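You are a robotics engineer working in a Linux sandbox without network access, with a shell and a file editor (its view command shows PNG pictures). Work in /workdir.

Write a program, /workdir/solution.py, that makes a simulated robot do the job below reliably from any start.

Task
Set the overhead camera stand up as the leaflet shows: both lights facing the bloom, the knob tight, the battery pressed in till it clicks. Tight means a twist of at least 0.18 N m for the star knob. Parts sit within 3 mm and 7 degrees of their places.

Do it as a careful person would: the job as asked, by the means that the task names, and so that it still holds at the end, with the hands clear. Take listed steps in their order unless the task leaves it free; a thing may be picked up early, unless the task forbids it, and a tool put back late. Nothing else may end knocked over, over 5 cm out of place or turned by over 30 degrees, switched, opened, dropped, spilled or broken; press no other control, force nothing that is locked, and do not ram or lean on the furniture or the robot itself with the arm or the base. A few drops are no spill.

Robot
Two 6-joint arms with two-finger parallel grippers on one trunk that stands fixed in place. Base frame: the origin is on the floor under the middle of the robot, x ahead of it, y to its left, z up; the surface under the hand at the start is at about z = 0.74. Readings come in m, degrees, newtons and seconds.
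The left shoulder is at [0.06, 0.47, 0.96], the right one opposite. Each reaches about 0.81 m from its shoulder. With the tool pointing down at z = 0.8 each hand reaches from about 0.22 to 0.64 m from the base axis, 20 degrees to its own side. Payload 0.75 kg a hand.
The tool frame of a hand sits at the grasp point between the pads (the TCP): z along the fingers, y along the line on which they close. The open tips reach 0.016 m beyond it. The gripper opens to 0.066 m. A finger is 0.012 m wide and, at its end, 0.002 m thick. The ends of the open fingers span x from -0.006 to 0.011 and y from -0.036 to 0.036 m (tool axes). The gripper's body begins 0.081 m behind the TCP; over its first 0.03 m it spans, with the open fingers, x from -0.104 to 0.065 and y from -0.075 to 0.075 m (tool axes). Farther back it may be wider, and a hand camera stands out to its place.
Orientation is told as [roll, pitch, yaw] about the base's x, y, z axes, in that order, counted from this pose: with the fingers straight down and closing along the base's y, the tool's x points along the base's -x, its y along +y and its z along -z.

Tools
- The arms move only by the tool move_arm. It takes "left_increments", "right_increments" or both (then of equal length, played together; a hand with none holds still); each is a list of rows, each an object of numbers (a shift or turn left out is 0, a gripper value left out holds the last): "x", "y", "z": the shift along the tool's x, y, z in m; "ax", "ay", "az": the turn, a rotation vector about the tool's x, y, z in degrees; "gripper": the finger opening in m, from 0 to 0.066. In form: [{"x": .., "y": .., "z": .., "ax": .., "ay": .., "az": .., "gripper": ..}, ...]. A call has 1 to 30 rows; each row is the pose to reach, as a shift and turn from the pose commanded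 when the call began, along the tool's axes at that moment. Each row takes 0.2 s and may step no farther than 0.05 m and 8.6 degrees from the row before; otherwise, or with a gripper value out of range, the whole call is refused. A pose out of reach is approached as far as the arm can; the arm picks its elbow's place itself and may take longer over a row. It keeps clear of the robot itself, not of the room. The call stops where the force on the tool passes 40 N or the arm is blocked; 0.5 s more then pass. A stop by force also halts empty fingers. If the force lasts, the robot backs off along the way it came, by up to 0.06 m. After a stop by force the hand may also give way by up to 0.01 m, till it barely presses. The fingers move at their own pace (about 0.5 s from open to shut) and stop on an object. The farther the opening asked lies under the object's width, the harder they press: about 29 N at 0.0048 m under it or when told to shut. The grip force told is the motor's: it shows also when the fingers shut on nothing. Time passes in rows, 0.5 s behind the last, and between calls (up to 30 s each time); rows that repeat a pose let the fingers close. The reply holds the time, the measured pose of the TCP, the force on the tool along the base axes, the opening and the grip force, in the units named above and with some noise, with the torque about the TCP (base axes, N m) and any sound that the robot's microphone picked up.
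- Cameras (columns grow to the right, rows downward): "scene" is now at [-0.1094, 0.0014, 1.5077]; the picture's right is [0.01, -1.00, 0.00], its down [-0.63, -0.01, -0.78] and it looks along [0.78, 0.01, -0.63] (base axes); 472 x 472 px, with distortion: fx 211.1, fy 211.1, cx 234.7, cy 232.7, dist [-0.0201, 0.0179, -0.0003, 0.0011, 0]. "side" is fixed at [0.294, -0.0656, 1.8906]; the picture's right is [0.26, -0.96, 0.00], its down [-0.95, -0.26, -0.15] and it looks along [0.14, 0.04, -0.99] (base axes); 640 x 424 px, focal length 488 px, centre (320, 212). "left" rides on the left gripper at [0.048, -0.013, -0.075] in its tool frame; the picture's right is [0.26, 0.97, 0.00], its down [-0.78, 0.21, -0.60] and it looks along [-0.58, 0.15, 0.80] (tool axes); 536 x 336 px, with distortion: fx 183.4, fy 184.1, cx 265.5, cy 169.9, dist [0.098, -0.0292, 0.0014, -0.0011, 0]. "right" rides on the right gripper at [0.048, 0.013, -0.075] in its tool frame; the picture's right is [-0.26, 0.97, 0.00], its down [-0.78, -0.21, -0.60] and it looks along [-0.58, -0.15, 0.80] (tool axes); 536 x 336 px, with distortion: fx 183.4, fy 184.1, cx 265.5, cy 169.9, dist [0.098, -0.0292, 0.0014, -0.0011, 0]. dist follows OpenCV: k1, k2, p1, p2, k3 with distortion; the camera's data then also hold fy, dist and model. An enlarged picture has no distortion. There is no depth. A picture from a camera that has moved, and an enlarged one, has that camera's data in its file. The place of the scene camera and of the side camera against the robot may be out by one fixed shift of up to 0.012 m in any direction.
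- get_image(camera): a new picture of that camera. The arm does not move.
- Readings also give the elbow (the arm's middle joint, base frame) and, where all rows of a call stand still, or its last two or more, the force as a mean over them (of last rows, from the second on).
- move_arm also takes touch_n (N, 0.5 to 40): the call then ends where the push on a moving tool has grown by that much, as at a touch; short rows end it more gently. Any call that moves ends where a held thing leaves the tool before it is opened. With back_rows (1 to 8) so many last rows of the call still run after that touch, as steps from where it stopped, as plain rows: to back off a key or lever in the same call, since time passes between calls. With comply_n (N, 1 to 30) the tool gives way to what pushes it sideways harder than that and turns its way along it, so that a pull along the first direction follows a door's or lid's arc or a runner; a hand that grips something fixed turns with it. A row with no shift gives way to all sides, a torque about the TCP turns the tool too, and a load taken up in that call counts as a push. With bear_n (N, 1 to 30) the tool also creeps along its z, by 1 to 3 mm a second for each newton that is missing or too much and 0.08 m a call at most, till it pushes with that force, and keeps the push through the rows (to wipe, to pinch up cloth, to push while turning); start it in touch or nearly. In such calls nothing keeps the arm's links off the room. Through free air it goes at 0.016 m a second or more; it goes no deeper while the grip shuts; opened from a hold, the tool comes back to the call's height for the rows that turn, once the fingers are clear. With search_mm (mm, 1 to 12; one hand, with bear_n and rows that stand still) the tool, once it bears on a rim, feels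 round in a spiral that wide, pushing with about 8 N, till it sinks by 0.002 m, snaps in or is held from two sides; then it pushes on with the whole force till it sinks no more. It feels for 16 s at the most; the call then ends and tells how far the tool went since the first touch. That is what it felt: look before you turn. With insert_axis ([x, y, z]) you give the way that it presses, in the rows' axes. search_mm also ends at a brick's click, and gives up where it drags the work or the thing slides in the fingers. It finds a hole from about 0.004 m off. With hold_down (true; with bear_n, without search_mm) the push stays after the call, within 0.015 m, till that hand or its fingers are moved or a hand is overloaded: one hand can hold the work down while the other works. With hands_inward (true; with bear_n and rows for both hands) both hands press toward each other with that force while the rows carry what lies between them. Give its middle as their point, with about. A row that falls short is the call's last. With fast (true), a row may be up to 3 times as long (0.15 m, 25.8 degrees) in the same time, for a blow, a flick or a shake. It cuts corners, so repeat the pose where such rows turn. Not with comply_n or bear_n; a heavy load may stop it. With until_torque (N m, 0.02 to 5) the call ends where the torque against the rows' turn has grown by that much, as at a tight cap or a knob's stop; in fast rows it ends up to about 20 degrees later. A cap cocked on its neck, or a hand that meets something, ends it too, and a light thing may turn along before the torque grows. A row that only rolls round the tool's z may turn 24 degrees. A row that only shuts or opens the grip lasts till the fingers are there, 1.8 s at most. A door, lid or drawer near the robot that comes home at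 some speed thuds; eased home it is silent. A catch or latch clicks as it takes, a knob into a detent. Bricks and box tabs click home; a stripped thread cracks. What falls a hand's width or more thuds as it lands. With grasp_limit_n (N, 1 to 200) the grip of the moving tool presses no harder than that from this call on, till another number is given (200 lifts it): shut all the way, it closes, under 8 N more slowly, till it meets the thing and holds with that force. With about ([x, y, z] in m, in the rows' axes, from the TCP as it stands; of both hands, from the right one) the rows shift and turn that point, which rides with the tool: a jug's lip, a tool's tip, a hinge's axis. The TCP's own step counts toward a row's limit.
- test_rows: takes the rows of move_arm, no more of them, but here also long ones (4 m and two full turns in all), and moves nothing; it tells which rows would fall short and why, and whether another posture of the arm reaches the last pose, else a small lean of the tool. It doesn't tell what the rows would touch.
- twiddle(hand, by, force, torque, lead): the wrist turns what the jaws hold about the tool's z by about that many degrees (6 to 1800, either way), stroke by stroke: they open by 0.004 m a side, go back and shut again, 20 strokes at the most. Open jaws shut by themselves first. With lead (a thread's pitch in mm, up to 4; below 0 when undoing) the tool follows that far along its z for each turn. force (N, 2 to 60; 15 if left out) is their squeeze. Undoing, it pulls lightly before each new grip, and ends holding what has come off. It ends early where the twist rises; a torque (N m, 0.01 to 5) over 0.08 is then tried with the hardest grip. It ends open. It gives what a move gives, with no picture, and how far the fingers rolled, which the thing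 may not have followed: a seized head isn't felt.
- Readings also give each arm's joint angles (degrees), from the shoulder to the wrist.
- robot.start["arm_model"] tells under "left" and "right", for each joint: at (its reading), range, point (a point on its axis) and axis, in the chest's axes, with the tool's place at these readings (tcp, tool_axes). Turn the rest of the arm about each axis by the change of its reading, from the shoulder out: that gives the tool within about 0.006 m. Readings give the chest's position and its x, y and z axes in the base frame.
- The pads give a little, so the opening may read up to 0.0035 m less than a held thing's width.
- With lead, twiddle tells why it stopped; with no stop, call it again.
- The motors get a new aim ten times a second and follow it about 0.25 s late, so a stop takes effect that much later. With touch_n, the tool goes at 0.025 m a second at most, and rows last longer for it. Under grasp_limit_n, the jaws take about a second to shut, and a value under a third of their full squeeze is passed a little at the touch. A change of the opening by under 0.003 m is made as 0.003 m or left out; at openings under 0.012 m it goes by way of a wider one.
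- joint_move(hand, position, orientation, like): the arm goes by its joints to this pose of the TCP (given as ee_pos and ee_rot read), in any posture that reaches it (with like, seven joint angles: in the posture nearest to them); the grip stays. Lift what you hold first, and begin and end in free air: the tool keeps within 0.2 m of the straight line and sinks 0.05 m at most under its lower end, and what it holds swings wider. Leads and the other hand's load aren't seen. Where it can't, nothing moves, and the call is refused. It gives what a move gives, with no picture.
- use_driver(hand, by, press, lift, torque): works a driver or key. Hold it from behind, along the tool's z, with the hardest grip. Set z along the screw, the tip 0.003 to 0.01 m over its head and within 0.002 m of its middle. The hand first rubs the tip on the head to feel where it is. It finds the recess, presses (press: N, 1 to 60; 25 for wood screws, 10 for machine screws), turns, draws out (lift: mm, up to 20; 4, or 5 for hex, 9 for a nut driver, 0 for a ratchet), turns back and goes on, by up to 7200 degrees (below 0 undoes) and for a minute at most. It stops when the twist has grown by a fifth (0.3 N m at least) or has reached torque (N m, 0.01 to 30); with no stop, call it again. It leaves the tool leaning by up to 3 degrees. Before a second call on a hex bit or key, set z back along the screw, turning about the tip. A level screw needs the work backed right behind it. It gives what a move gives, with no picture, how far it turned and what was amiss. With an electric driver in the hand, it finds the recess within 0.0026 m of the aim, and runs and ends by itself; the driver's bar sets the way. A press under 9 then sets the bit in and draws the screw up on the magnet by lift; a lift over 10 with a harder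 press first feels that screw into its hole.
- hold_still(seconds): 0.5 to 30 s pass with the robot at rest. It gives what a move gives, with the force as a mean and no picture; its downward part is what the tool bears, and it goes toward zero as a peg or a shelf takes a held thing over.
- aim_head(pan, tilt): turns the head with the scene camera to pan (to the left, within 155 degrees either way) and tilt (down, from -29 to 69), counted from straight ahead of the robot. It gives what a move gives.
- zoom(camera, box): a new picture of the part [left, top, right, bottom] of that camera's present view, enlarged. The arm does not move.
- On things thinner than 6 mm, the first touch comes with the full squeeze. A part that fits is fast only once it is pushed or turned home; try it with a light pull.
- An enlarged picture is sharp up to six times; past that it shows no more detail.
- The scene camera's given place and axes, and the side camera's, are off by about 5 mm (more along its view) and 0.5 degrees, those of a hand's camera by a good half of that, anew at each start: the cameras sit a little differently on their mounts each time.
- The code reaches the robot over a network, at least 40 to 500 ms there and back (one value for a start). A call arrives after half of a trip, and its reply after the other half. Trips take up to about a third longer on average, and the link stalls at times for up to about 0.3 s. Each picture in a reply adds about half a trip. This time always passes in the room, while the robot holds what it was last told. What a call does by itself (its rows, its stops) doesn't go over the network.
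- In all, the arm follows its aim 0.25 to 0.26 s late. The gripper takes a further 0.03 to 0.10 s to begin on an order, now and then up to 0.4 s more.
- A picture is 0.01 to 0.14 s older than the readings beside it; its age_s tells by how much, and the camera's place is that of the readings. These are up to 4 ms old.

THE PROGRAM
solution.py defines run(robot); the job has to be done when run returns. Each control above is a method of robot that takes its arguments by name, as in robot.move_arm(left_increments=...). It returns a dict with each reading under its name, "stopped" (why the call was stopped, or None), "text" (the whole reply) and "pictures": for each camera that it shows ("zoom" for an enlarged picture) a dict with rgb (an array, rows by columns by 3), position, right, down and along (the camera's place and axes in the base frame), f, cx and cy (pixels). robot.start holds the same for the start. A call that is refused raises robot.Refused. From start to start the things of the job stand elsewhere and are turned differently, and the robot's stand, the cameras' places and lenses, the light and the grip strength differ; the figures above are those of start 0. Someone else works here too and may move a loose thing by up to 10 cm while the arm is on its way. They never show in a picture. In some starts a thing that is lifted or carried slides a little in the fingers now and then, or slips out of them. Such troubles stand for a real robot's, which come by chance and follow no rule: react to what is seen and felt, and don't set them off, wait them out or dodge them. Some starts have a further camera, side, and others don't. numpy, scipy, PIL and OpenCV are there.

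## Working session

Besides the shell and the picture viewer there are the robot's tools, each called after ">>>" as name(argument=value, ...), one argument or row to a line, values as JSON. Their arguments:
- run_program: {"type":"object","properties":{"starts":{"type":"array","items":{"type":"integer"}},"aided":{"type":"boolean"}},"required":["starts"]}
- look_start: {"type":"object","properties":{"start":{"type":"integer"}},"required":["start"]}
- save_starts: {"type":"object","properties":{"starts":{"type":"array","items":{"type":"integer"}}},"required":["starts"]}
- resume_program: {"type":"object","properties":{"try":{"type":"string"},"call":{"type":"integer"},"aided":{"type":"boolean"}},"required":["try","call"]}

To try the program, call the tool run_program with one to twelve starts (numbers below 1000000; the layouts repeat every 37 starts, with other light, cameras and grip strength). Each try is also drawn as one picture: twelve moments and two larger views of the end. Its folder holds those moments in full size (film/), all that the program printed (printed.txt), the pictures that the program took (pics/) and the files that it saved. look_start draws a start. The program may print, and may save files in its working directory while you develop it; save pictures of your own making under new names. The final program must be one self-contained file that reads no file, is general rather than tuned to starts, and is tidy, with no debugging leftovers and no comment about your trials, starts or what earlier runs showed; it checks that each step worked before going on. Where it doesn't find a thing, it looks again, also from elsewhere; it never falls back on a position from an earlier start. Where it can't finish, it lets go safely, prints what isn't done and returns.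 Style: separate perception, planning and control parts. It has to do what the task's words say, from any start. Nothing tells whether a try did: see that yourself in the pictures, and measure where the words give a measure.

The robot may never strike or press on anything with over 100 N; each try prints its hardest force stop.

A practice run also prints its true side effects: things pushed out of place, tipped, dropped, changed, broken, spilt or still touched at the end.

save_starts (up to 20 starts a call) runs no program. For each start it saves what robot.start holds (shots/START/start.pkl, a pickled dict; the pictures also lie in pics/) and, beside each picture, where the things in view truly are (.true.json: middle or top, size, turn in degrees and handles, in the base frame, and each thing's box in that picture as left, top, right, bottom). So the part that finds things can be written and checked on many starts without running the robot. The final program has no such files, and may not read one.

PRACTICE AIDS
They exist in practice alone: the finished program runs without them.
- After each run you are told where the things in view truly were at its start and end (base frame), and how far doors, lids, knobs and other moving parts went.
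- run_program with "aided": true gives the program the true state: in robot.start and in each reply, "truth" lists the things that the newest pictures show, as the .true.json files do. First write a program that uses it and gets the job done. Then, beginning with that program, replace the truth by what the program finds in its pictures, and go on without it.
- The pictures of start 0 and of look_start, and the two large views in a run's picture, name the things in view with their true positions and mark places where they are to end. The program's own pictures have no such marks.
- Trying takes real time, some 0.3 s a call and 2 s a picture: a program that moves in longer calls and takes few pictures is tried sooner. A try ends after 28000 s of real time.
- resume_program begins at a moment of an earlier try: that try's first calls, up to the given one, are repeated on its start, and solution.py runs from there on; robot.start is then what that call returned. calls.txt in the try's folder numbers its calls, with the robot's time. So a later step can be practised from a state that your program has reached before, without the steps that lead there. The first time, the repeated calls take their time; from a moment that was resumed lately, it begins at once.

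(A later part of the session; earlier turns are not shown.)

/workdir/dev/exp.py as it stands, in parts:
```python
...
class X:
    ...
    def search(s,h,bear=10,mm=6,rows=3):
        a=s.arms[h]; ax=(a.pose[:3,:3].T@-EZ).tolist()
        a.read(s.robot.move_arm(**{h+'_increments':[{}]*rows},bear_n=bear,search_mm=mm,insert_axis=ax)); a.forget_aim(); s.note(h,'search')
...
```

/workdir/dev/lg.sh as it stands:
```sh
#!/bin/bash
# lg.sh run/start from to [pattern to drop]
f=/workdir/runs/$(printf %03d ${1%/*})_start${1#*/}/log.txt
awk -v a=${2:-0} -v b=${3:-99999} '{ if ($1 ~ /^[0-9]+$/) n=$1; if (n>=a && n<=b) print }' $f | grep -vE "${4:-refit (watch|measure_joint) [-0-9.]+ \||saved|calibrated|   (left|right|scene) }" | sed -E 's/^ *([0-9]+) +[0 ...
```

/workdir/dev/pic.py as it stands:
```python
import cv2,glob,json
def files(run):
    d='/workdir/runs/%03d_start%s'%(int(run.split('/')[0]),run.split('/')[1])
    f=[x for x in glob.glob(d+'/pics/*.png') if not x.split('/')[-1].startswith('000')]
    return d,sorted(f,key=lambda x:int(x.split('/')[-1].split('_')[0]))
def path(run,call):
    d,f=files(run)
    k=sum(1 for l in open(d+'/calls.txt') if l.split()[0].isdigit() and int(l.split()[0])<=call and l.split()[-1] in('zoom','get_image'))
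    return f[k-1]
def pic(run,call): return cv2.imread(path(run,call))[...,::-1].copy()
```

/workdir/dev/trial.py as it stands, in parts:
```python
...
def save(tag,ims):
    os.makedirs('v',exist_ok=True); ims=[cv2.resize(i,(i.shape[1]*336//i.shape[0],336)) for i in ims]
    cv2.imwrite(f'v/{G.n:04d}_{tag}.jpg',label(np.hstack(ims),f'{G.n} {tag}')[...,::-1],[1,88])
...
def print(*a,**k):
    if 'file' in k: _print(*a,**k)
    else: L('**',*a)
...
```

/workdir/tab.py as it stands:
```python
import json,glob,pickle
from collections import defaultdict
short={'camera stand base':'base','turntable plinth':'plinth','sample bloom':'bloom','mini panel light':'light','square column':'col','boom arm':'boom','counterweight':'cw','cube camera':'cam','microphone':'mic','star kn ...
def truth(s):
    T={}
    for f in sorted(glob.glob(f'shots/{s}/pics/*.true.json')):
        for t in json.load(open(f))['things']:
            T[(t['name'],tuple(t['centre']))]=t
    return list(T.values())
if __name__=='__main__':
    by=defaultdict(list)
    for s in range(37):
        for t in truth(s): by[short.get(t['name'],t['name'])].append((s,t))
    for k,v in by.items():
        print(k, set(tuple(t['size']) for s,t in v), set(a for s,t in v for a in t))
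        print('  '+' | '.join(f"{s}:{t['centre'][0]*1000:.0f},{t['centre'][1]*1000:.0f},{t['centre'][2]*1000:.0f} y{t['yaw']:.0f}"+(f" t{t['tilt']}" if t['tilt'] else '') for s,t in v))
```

View /tmp/a.png

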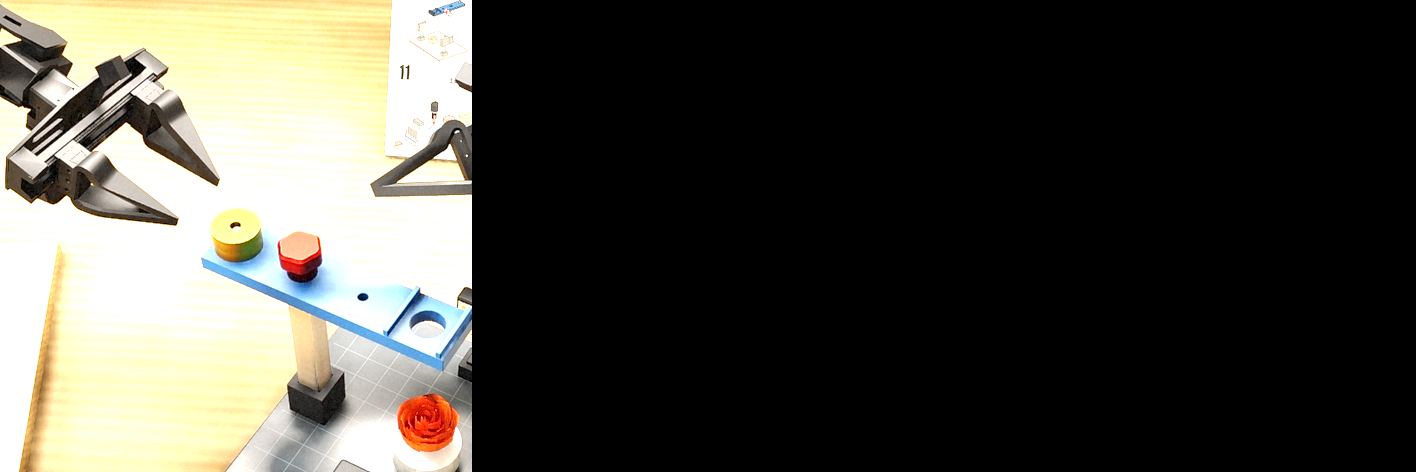

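```bash
cd /workdir; python3 - <<'E'
import sys; sys.path.insert(0,'dev')
from pic import *
import numpy as np
from PIL import Image
ims=[]
for run,c in (('28/6',661),('28/6',664),('28/6',667),('28/6',689),('28/6',766),('28/1',1150)):
    x=cv2.GaussianBlur(pic(run,c),(0,0),1.0).astype(float); ims.append((255*np.clip(x/70,0,1)**0.8).astype('u1'))
Image.fromarray(np.vstack([np.hstack(ims[i:i+3]) for i in range(0,len(ims),3)])).save('/tmp/a.png')
E
```

```text
(no output)
```

View /tmp/a.png

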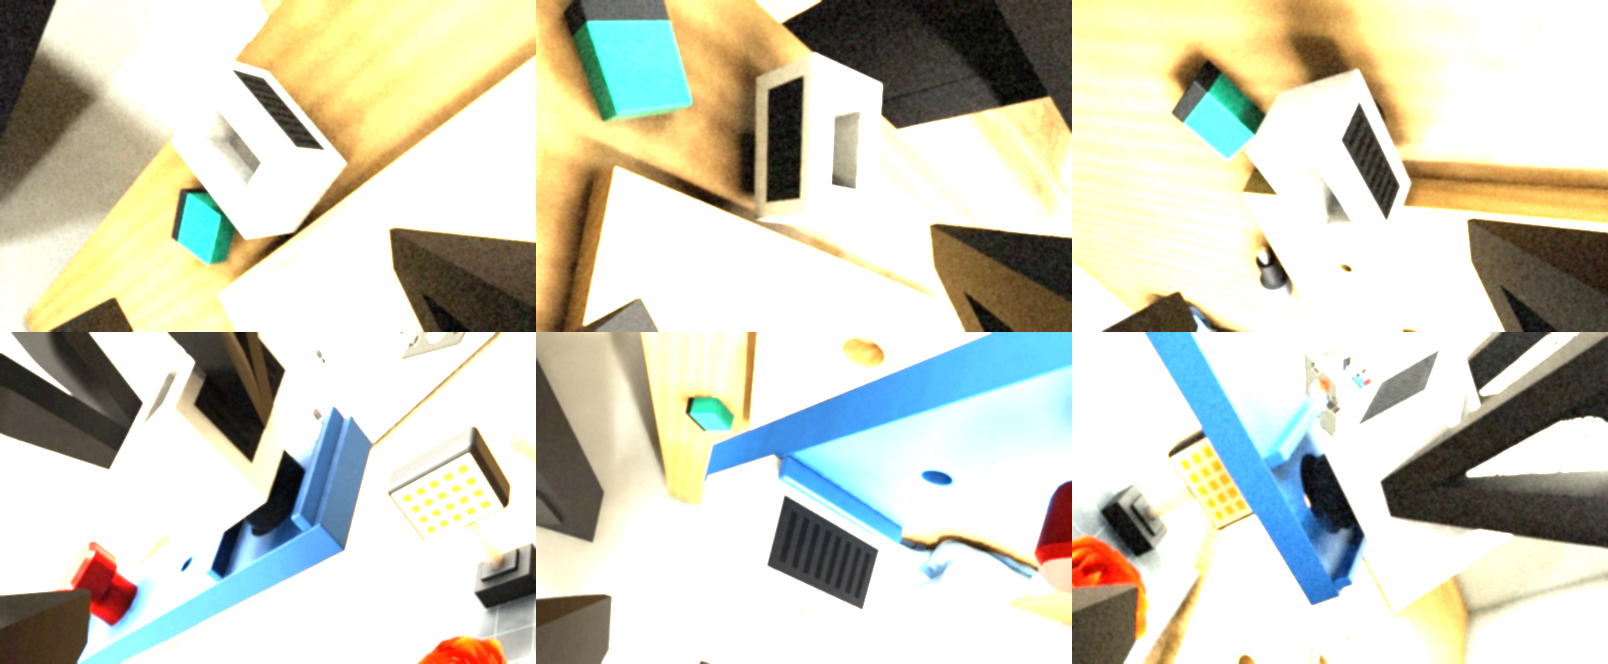

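```bash
cd /workdir; grep "^90[0-9] \|^91[0-2] \|^92[5-9] \|^93[0-5] \|^95[3-6] " runs/028_start0/calls.txt | grep zoom | tr '\n' ' '; python3 - <<'E'
import sys; sys.path.insert(0,'dev')
from pic import *
import numpy as np
from PIL import Image
ims=[]
for run,c in (('28/0',906),('28/0',909),('28/0',912),('28/0',934),('28/0',954),('28/0',955),('28/0',1014),('28/0',1013),('28/6',843),('28/6',842),('28/6',822),('28/6',821)):
    x=cv2.GaussianBlur(cv2.resize(pic(run,c),(536,336)),(0,0),0.7).astype(float); ims.append((255*np.clip(x/110,0,1)**0.7).astype('u1'))
Image.fromarray(np.vstack([np.hstack(ims[i:i+3]) for i in range(0,len(ims),3)])).save('/tmp/a.png')
E
```

```text
900 1566.4 s zoom 904 1579.2 s zoom 905 1579.5 s zoom 907 1584.7 s zoom 908 1584.9 s zoom 911 1595.9 s zoom 912 1596.1 s zoom 927 1628.5 s zoom 928 1628.7 s zoom 929 1628.9 s zoom 930 1629.1 s zoom 931 1629.3 s zoom 933 1631.4 s zoom 934 1631.7 s zoom 935 1631.9 s zoom 954 1658.2 s zoom 955 1658.4 s zoom 956 1658.6 s zoom 
```

View /tmp/a.png

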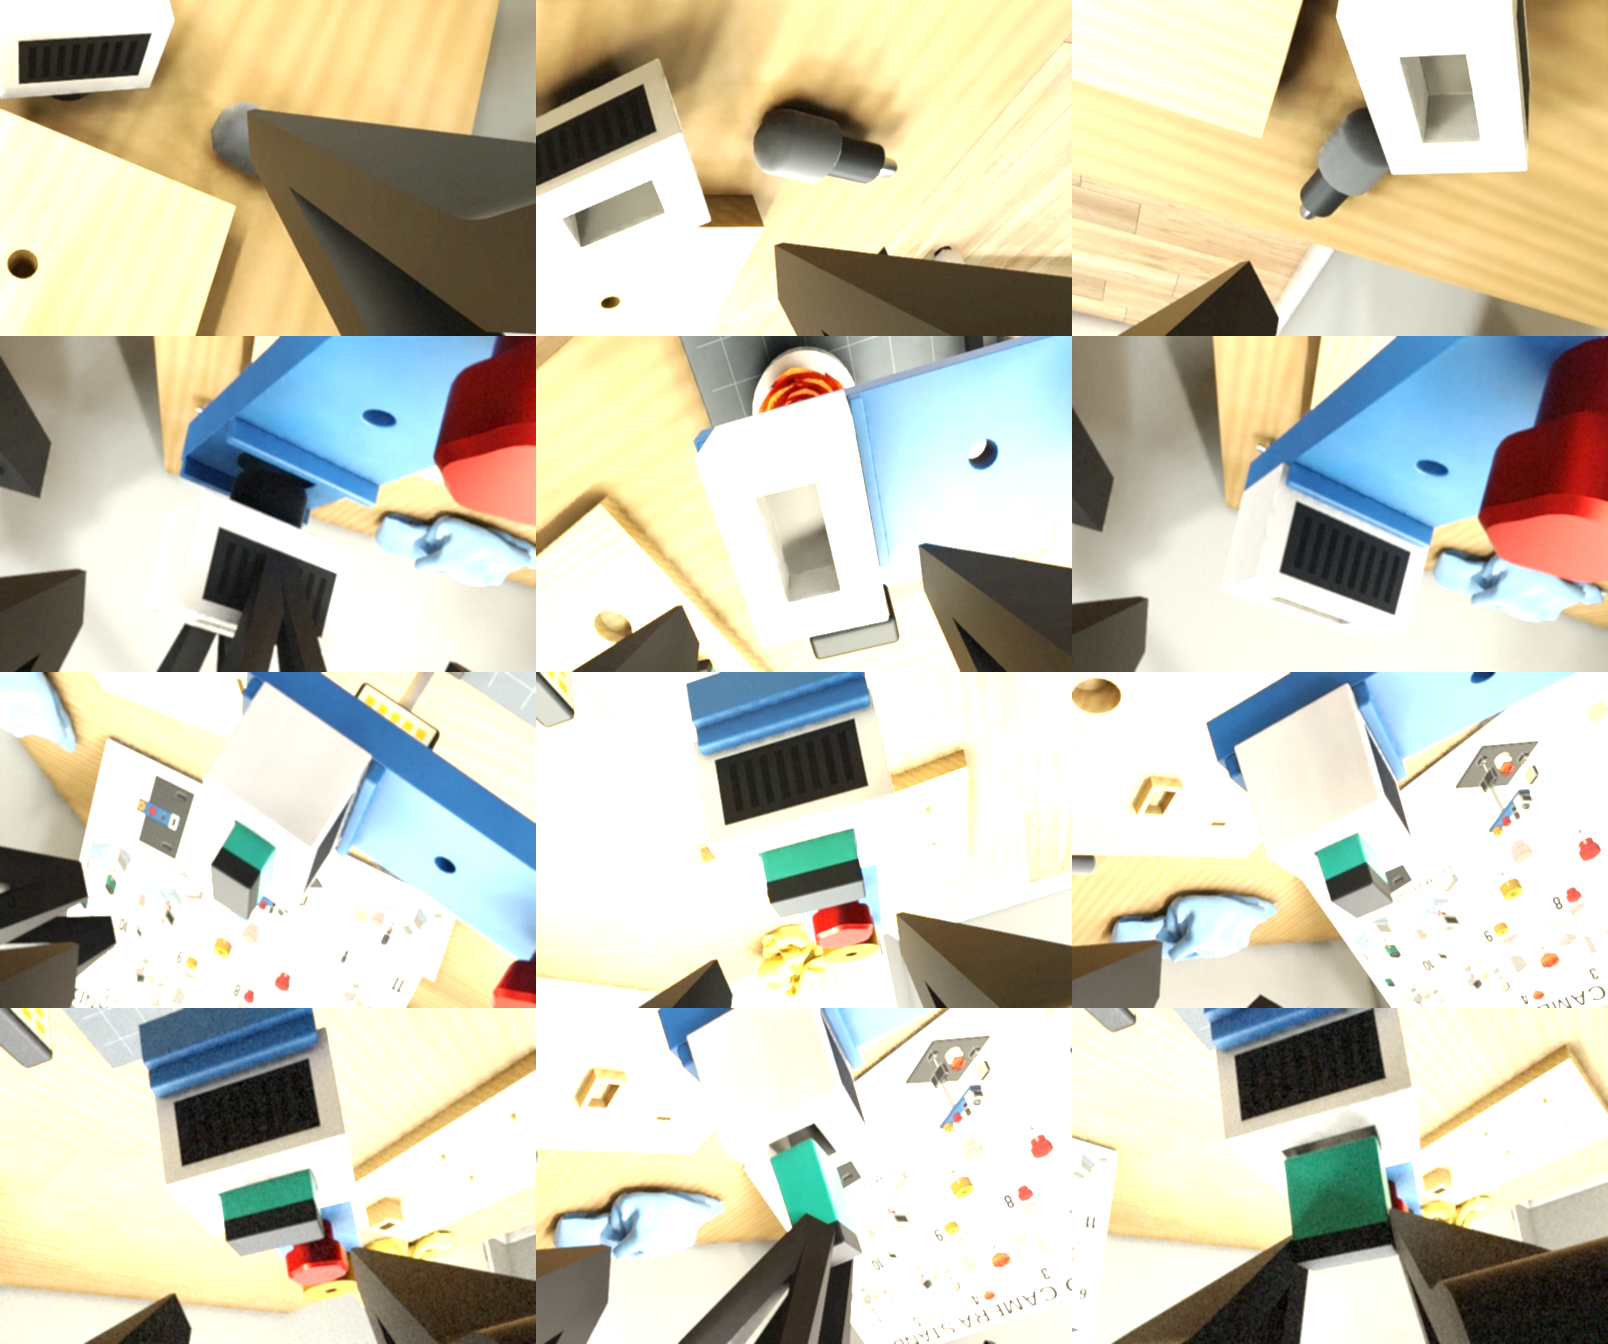

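```bash
cd /workdir; ls runs/028_start2; cat runs/028_start2/printed.txt | head -30; python3 tab.py 2>/dev/null | cut -c1-230 | head -45
```

```text
base.pkl
calls.txt
film
film.png
log.txt
moves.txt
pics
printed.txt
s0.pkl
s1.pkl
s2.pkl
s3.pkl
s4.pkl
s5.pkl
s6.pkl
solution.py
v
base {(0.25, 0.19, 0.045)} {'tilt', 'size', 'box', 'yaw', 'name', 'centre', 'foot_top_z'}
  0:498,38,762 y106 | 1:565,109,762 y-138 | 2:484,99,762 y172 | 3:459,68,762 y28 | 4:529,-15,762 y-86 | 5:444,-32,762 y-22 | 6:554,52,762 y102 | 7:452,24,762 y-83 | 8:526,-49,762 y174 | 9:409,78,762 y176 | 10:527,-25,762 y-17 | 11
plinth {(0.056, 0.056, 0.02)} {'tilt', 'size', 'box', 'yaw', 'name', 'centre', 'foot_top_z'}
  0:392,296,768 y-98 | 1:401,351,768 y-84 | 2:303,358,768 y-89 | 3:353,366,768 y-94 | 4:361,267,768 y-87 | 5:355,215,768 y-90 | 6:364,359,768 y-85 | 7:363,284,768 y-85 | 8:371,171,768 y-78 | 9:311,321,768 y-88 | 10:358,274,768 y-8
bloom {(0.046, 0.046, 0.048)} {'tilt', 'size', 'box', 'yaw', 'name', 'centre', 'foot_top_z'}
  0:403,381,769 y-98 | 1:392,436,769 y-84 | 2:302,443,769 y-89 | 3:358,450,769 y-94 | 4:357,352,769 y-87 | 5:355,300,769 y-90 | 6:356,444,769 y-85 | 7:356,369,769 y-85 | 8:354,254,769 y-78 | 9:307,406,769 y-88 | 10:354,359,769 y-8
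light {(0.016, 0.046, 0.094)} {'tilt', 'size', 'box', 'yaw', 'name', 'centre', 'foot_top_z'}
  0:574,-221,791 y-87 | 0:549,-379,766 y138 t90 | 1:372,-155,755 y-176 t77 | 1:499,-403,748 y50 t90 | 2:368,-440,748 y-42 t90 | 2:475,-310,791 y-90 | 3:552,-181,791 y-100 | 3:478,-355,766 y85 t90 | 4:531,-245,791 y-84 | 4:543,-364
col {(0.02, 0.02, 0.175)} {'tilt', 'size', 'box', 'yaw', 'name', 'centre', 'foot_top_z'}
  0:575,307,845 y-98 | 1:576,404,845 y-84 | 2:482,395,845 y-89 | 3:535,389,845 y-94 | 4:539,311,845 y-87 | 5:535,250,845 y-90 | 6:540,410,845 y-85 | 7:540,333,845 y-85 | 8:541,241,845 y-78 | 9:489,363,845 y-88 | 10:536,318,845 y-8
boom {(0.048, 0.205, 0.028)} {'tilt', 'size', 'box', 'yaw', 'name', 'centre', 'foot_top_z'}
  0:449,462,772 y97 | 1:436,584,768 y159 t8 | 2:398,514,772 y-89 | 3:460,514,772 y-94 | 4:451,427,772 y-87 | 5:452,370,772 y-90 | 6:374,573,768 y119 t14 | 7:425,479,772 y-67 | 8:436,342,772 y-78 | 9:402,480,772 y-88 | 10:383,496,7
cw {(0.037, 0.037, 0.02)} {'tilt', 'size', 'box', 'yaw', 'name', 'centre', 'foot_top_z'}
  0:476,260,768 y136 | 1:535,339,768 y-89 | 2:370,324,768 y-166 | 3:457,446,768 y-35 | 4:426,289,768 y16 | 5:422,270,768 y141 | 6:632,344,757 y-91 t90 | 7:617,306,759 y-56 t37 | 8:460,218,768 y-25 | 9:441,295,768 y-40 | 10:611,328
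cam {(0.052, 0.036, 0.046)} {'tilt', 'size', 'box', 'yaw', 'name', 'centre', 'foot_top_z'}
  0:456,-436,763 y34 | 1:481,-146,767 y-85 | 2:340,-195,767 y-90 | 3:317,-383,763 y38 | 4:410,-483,763 y-88 | 5:505,-482,763 y-81 | 6:306,-290,763 y16 | 7:437,-224,767 y-79 | 8:310,-373,765 y-157 t8 | 9:334,-414,763 y174 | 10:297,
mic {(0.021, 0.021, 0.06)} {'tilt', 'size', 'box', 'yaw', 'name', 'centre', 'foot_top_z'}
  0:368,-435,750 y82 t91 | 1:393,-386,750 y-74 t91 | 2:409,-419,751 y33 t91 | 3:388,-413,750 y-52 t91 | 4:551,-494,750 y46 t91 | 5:562,-486,750 y122 t91 | 6:430,-376,750 y82 t91 | 7:319,-373,750 y2 t91 | 8:502,-536,750 y-109 t91 |
knob {(0.032, 0.032, 0.027)} {'tilt', 'size', 'box', 'yaw', 'name', 'centre', 'foot_top_z'}
  0:482,365,771 y-98 | 1:499,403,771 y-121 | 2:466,334,771 y149 | 3:538,324,771 y169 | 4:676,247,753 y167 t180 | 5:413,439,753 y-9 | 6:493,344,771 y64 | 7:590,393,771 y-75 | 8:454,281,771 y127 | 9:409,541,753 y109 | 10:412,349,771
bat {(0.028, 0.014, 0.031)} {'tilt', 'size', 'box', 'yaw', 'name', 'centre', 'foot_top_z'}
  0:508,-208,765 y-107 t90 | 1:355,-421,747 y7 t90 | 2:298,-169,765 y-109 t90 | 3:325,-144,754 y127 t90 | 4:454,-421,765 y31 t90 | 5:326,-337,765 y158 t90 | 6:304,-356,747 y125 t90 | 7:496,-360,765 y109 t90 | 8:372,-477,765 y14 t9
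B1 {(0.24, 0.28, 0.048)} {'tilt', 'size', 'box', 'yaw', 'name', 'centre', 'foot_top_z'}
  0:501,357,764 y-98 | 1:493,436,764 y-84 | 2:402,434,764 y-89 | 3:457,434,764 y-94 | 4:457,347,764 y-87 | 5:455,290,764 y-90 | 6:457,443,764 y-85 | 8:454,264,764 y-78 | 9:407,400,764 y-88 | 10:454,354,764 y-87 | 11:405,340,764 y-
B2 {(0.23, 0.26, 0.026)} {'tilt', 'size', 'box', 'yaw', 'name', 'centre', 'foot_top_z'}
  0:507,-285,753 y-87 | 1:549,-197,753 y-86 | 2:405,-250,753 y-90 | 3:472,-227,753 y-100 | 4:468,-312,753 y-84 | 5:425,-314,753 y-94 | 6:467,-225,753 y-88 | 7:511,-265,753 y-79 | 8:455,-400,753 y-90 | 9:437,-232,753 y-88 | 10:473,
camera stand leaflet {(0.42, 0.193, 0.265)} {'tilt', 'size', 'box', 'yaw', 'name', 'centre', 'foot_top_z'}
  4:772,-320,873 y-95 | 10:801,-306,873 y-90 | 12:782,-314,873 y-100 | 23:754,-333,873 y-96 | 24:775,-216,873 y-89 | 26:800,-264,873 y-90 | 27:768,-258,873 y-83 | 28:752,-233,873 y-99 | 29:761,-328,873 y-99 | 34:777,-315,873 y-90 
```

```bash
cd /workdir; cat runs/028_*/log.txt | grep "refit measure_joint" | python3 -c "
import sys,re,collections,numpy as np
d=collections.defaultdict(list)
for l in sys.stdin:
    m=re.findall(r'\| ([a-z ]+) s([0-9.]+) n([0-9]+)',l); mer=float(re.search(r'measure_joint (-?[0-9.]+)',l).group(1))
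    d[m[0][0]].append((mer,float(m[0][1]),int(m[0][2]),float(m[1][1]),int(m[1][2])))
np.set_printoptions(precision=2,suppress=True,linewidth=200)
for k,v in d.items():
    v=np.array(v); print(k,len(v),*[np.percentile(v[:,i],(0,10,50)) for i in range(5)])
"; cat runs/028_*/log.txt | grep "refit watch\|refit measure_load" | python3 -c "
import sys,re,collections,numpy as np
d=collections.defaultdict(list)
for l in sys.stdin:
    m=re.findall(r'\| ([a-z ]+) s([0-9.]+) n([0-9]+)',l); mer=re.search(r'refit (\w+) (-?[0-9.]+)',l)
    d[mer.group(1),m[0][0]].append((float(mer.group(2)),float(m[0][1]),int(m[0][2])))
np.set_printoptions(precision=2,suppress=True,linewidth=200)
for k,v in sorted(d.items()):
    v=np.array(v); print(k,len(v),*[np.percentile(v[:,i],(0,10,50)) for i in range(3)])
"; dev/lg.sh 28/2 361 400 xxx
```

```text
plinth 24 [0.85 0.94 1.07] [0.88 0.92 0.94] [194.  227.5 267.5] [0.77 0.78 0.81] [492.  522.3 602. ]
bloom 57 [0.66 0.75 0.94] [0.63 0.7  0.77] [110.  133.6 168. ] [0.71 0.89 0.92] [121.  168.6 250. ]
light 49 [0.21 0.29 0.55] [0.72 0.74 0.81] [329.  376.4 649. ] [0.73 0.79 0.84] [255. 418. 595.]
column 25 [0.09 0.14 0.4 ] [0.8  0.83 0.88] [107.  129.8 280. ] [0.74 0.78 0.82] [554.  564.8 637. ]
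boom 40 [0.33 0.41 0.76] [0.8  0.88 0.9 ] [366.  440.3 678.5] [0.59 0.72 0.83] [ 65.   94.8 183. ]
knob 25 [0.52 0.55 0.61] [0.73 0.74 0.77] [332.  343.6 411. ] [0.69 0.71 0.85] [ 23.   50.4 164. ]
counterweight 66 [0.35 0.41 0.77] [0.84 0.85 0.89] [210.  212.  269.5] [0.6  0.71 0.86] [199.  256.5 469. ]
camera 34 [0.57 0.61 0.69] [0.72 0.78 0.83] [381.  435.6 500.5] [0.53 0.58 0.75] [422.  431.7 534.5]
battery 12 [-0.02  0.15  0.41] [0.73 0.76 0.87] [178.  199.9 337.5] [0.58 0.6  0.87] [309.  351.7 482. ]
microphone 8 [0.13 0.17 0.23] [0.65 0.68 0.73] [167. 195. 237.] [0.83 0.83 0.85] [300.  302.8 340. ]
('measure_load', 'battery') 5 [0.69 0.75 0.86] [0.77 0.78 0.84] [143. 175. 252.]
('measure_load', 'bloom') 13 [0.53 0.75 1.01] [0.78 0.8  0.9 ] [ 67.  87. 139.]
('measure_load', 'boom') 6 [0.96 1.02 1.15] [0.89 0.9  0.91] [476.  489.  540.5]
('measure_load', 'camera') 5 [0.91 0.93 0.97] [0.84 0.84 0.93] [298.  311.6 332. ]
('measure_load', 'column') 6 [0.27 0.29 0.35] [0.74 0.76 0.81] [195.  281.5 369.5]
('measure_load', 'counterweight') 14 [0.76 0.84 1.03] [0.84 0.87 0.9 ] [147.  160.5 183.5]
('measure_load', 'knob') 6 [0.46 0.47 0.65] [0.71 0.71 0.74] [190.  193.5 257. ]
('measure_load', 'light') 32 [0.3  0.54 0.85] [0.79 0.8  0.83] [159.  312.3 481. ]
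('measure_load', 'microphone') 2 [1.05 1.05 1.06] [0.78 0.78 0.79] [273.  273.3 274.5]
('measure_load', 'plinth') 6 [0.87 0.98 1.29] [0.9  0.91 0.92] [122.  139.5 191.5]
('watch', 'base') 34 [0.67 0.7  0.89] [0.87 0.9  0.94] [182.  198.6 240.5]
('watch', 'battery') 8 [1.16 1.2  1.35] [0.73 0.76 0.92] [140.  143.5 149.5]
('watch', 'bloom') 20 [1.17 1.28 1.45] [0.78 0.84 0.91] [71.  72.9 73. ]
('watch', 'boom') 14 [1.19 1.2  1.33] [0.89 0.9  0.94] [171.  172.2 288. ]
('watch', 'camera') 8 [1.13 1.14 1.27] [0.86 0.87 0.97] [164.  166.1 189.5]
('watch', 'column') 12 [0.29 0.32 0.35] [0.78 0.78 0.82] [117.  120.1 145. ]
('watch', 'counterweight') 26 [0.38 0.51 1.03] [0.86 0.89 0.91] [88.  88.5 98.5]
('watch', 'knob') 12 [0.87 0.89 0.94] [0.78 0.8  0.82] [152.  156.1 159. ]
('watch', 'light') 45 [-0.56  0.75  1.16] [0.05 0.83 0.92] [ 99.  182.6 275. ]
('watch', 'microphone') 4 [1.05 1.08 1.18] [0.74 0.76 0.81] [138.  138.9 141. ]
('watch', 'plinth') 12 [1.41 1.44 1.56] [0.93 0.94 0.96] [ 82.   83.3 126.5]
361 refit measure_joint 0.77 | light s0.87 n808 d[-0.5 -0.0 0.1 -0.2 -0.3 0.] | base s0.79 n689 d[0.0 0.2 -0.0 0.0 0.0 -0.2] [err [-4.3 -0.2 0.3] tilt 0/0]
361 joint light [0.4 -0.4 0.4] [0.1 -0.3 0.] entry 14 gap 58.9
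361 == saved s2
361 == step light
372 find microphone 1.12 s0.75 moved [3.9 0.9 -2.5] 1.2s [err [-5.1 -0.5 -1.1] tilt 91/91]
372 find light 1.36 s0.85 moved [3.1 1.6 -2.] 1.6s [err [-5.1 -0.3 -0.8] tilt 90/90]
372 plan light right cost 9.8 last False w8 tip [1.4 0.0 33.6] tilts 15>15 open 22,22 to [381.5 -595.7 748.] st 566 chk 239 3.0s
374 refit watch -0.56 FAIL REGAIN | light s0.05 n99 d[38.2 4.1 -11.6 -1.4 -16.3 40.] [err [80.9 44.7 -0.8] tilt 90/90]
374 ** Setback: the light is not where it was.
388 survey front 0.218 wall -0.64 base [362.5 25.7] -24 [] ligh1.5 1s
388 == step light
394 find light 1.44 s0.82 moved [-1.1 0.9 -0.9] 1.8s [err [-5.7 0.4 -1.1] tilt 90/90]
394 plan light right cost 10.0 last False w46 tip [1.5 0.0 65.8] tilts 8>7 open 60,60 to [349.3 -563.5 748.] st 564 chk 217 2.2s
396 refit watch 1.47 | light s0.82 n257 d[0.2 0.4 -0.1 -0.3 0.3 0.2] [err [-5.5 0.8 -1.2] tilt 90/90]
398 refit watch 1.49 | light s0.87 n253 d[-0.1 -0.3 0.1 -0.3 0.2 0.1] [err [-5.5 0.6 -1.2] tilt 90/90]
```

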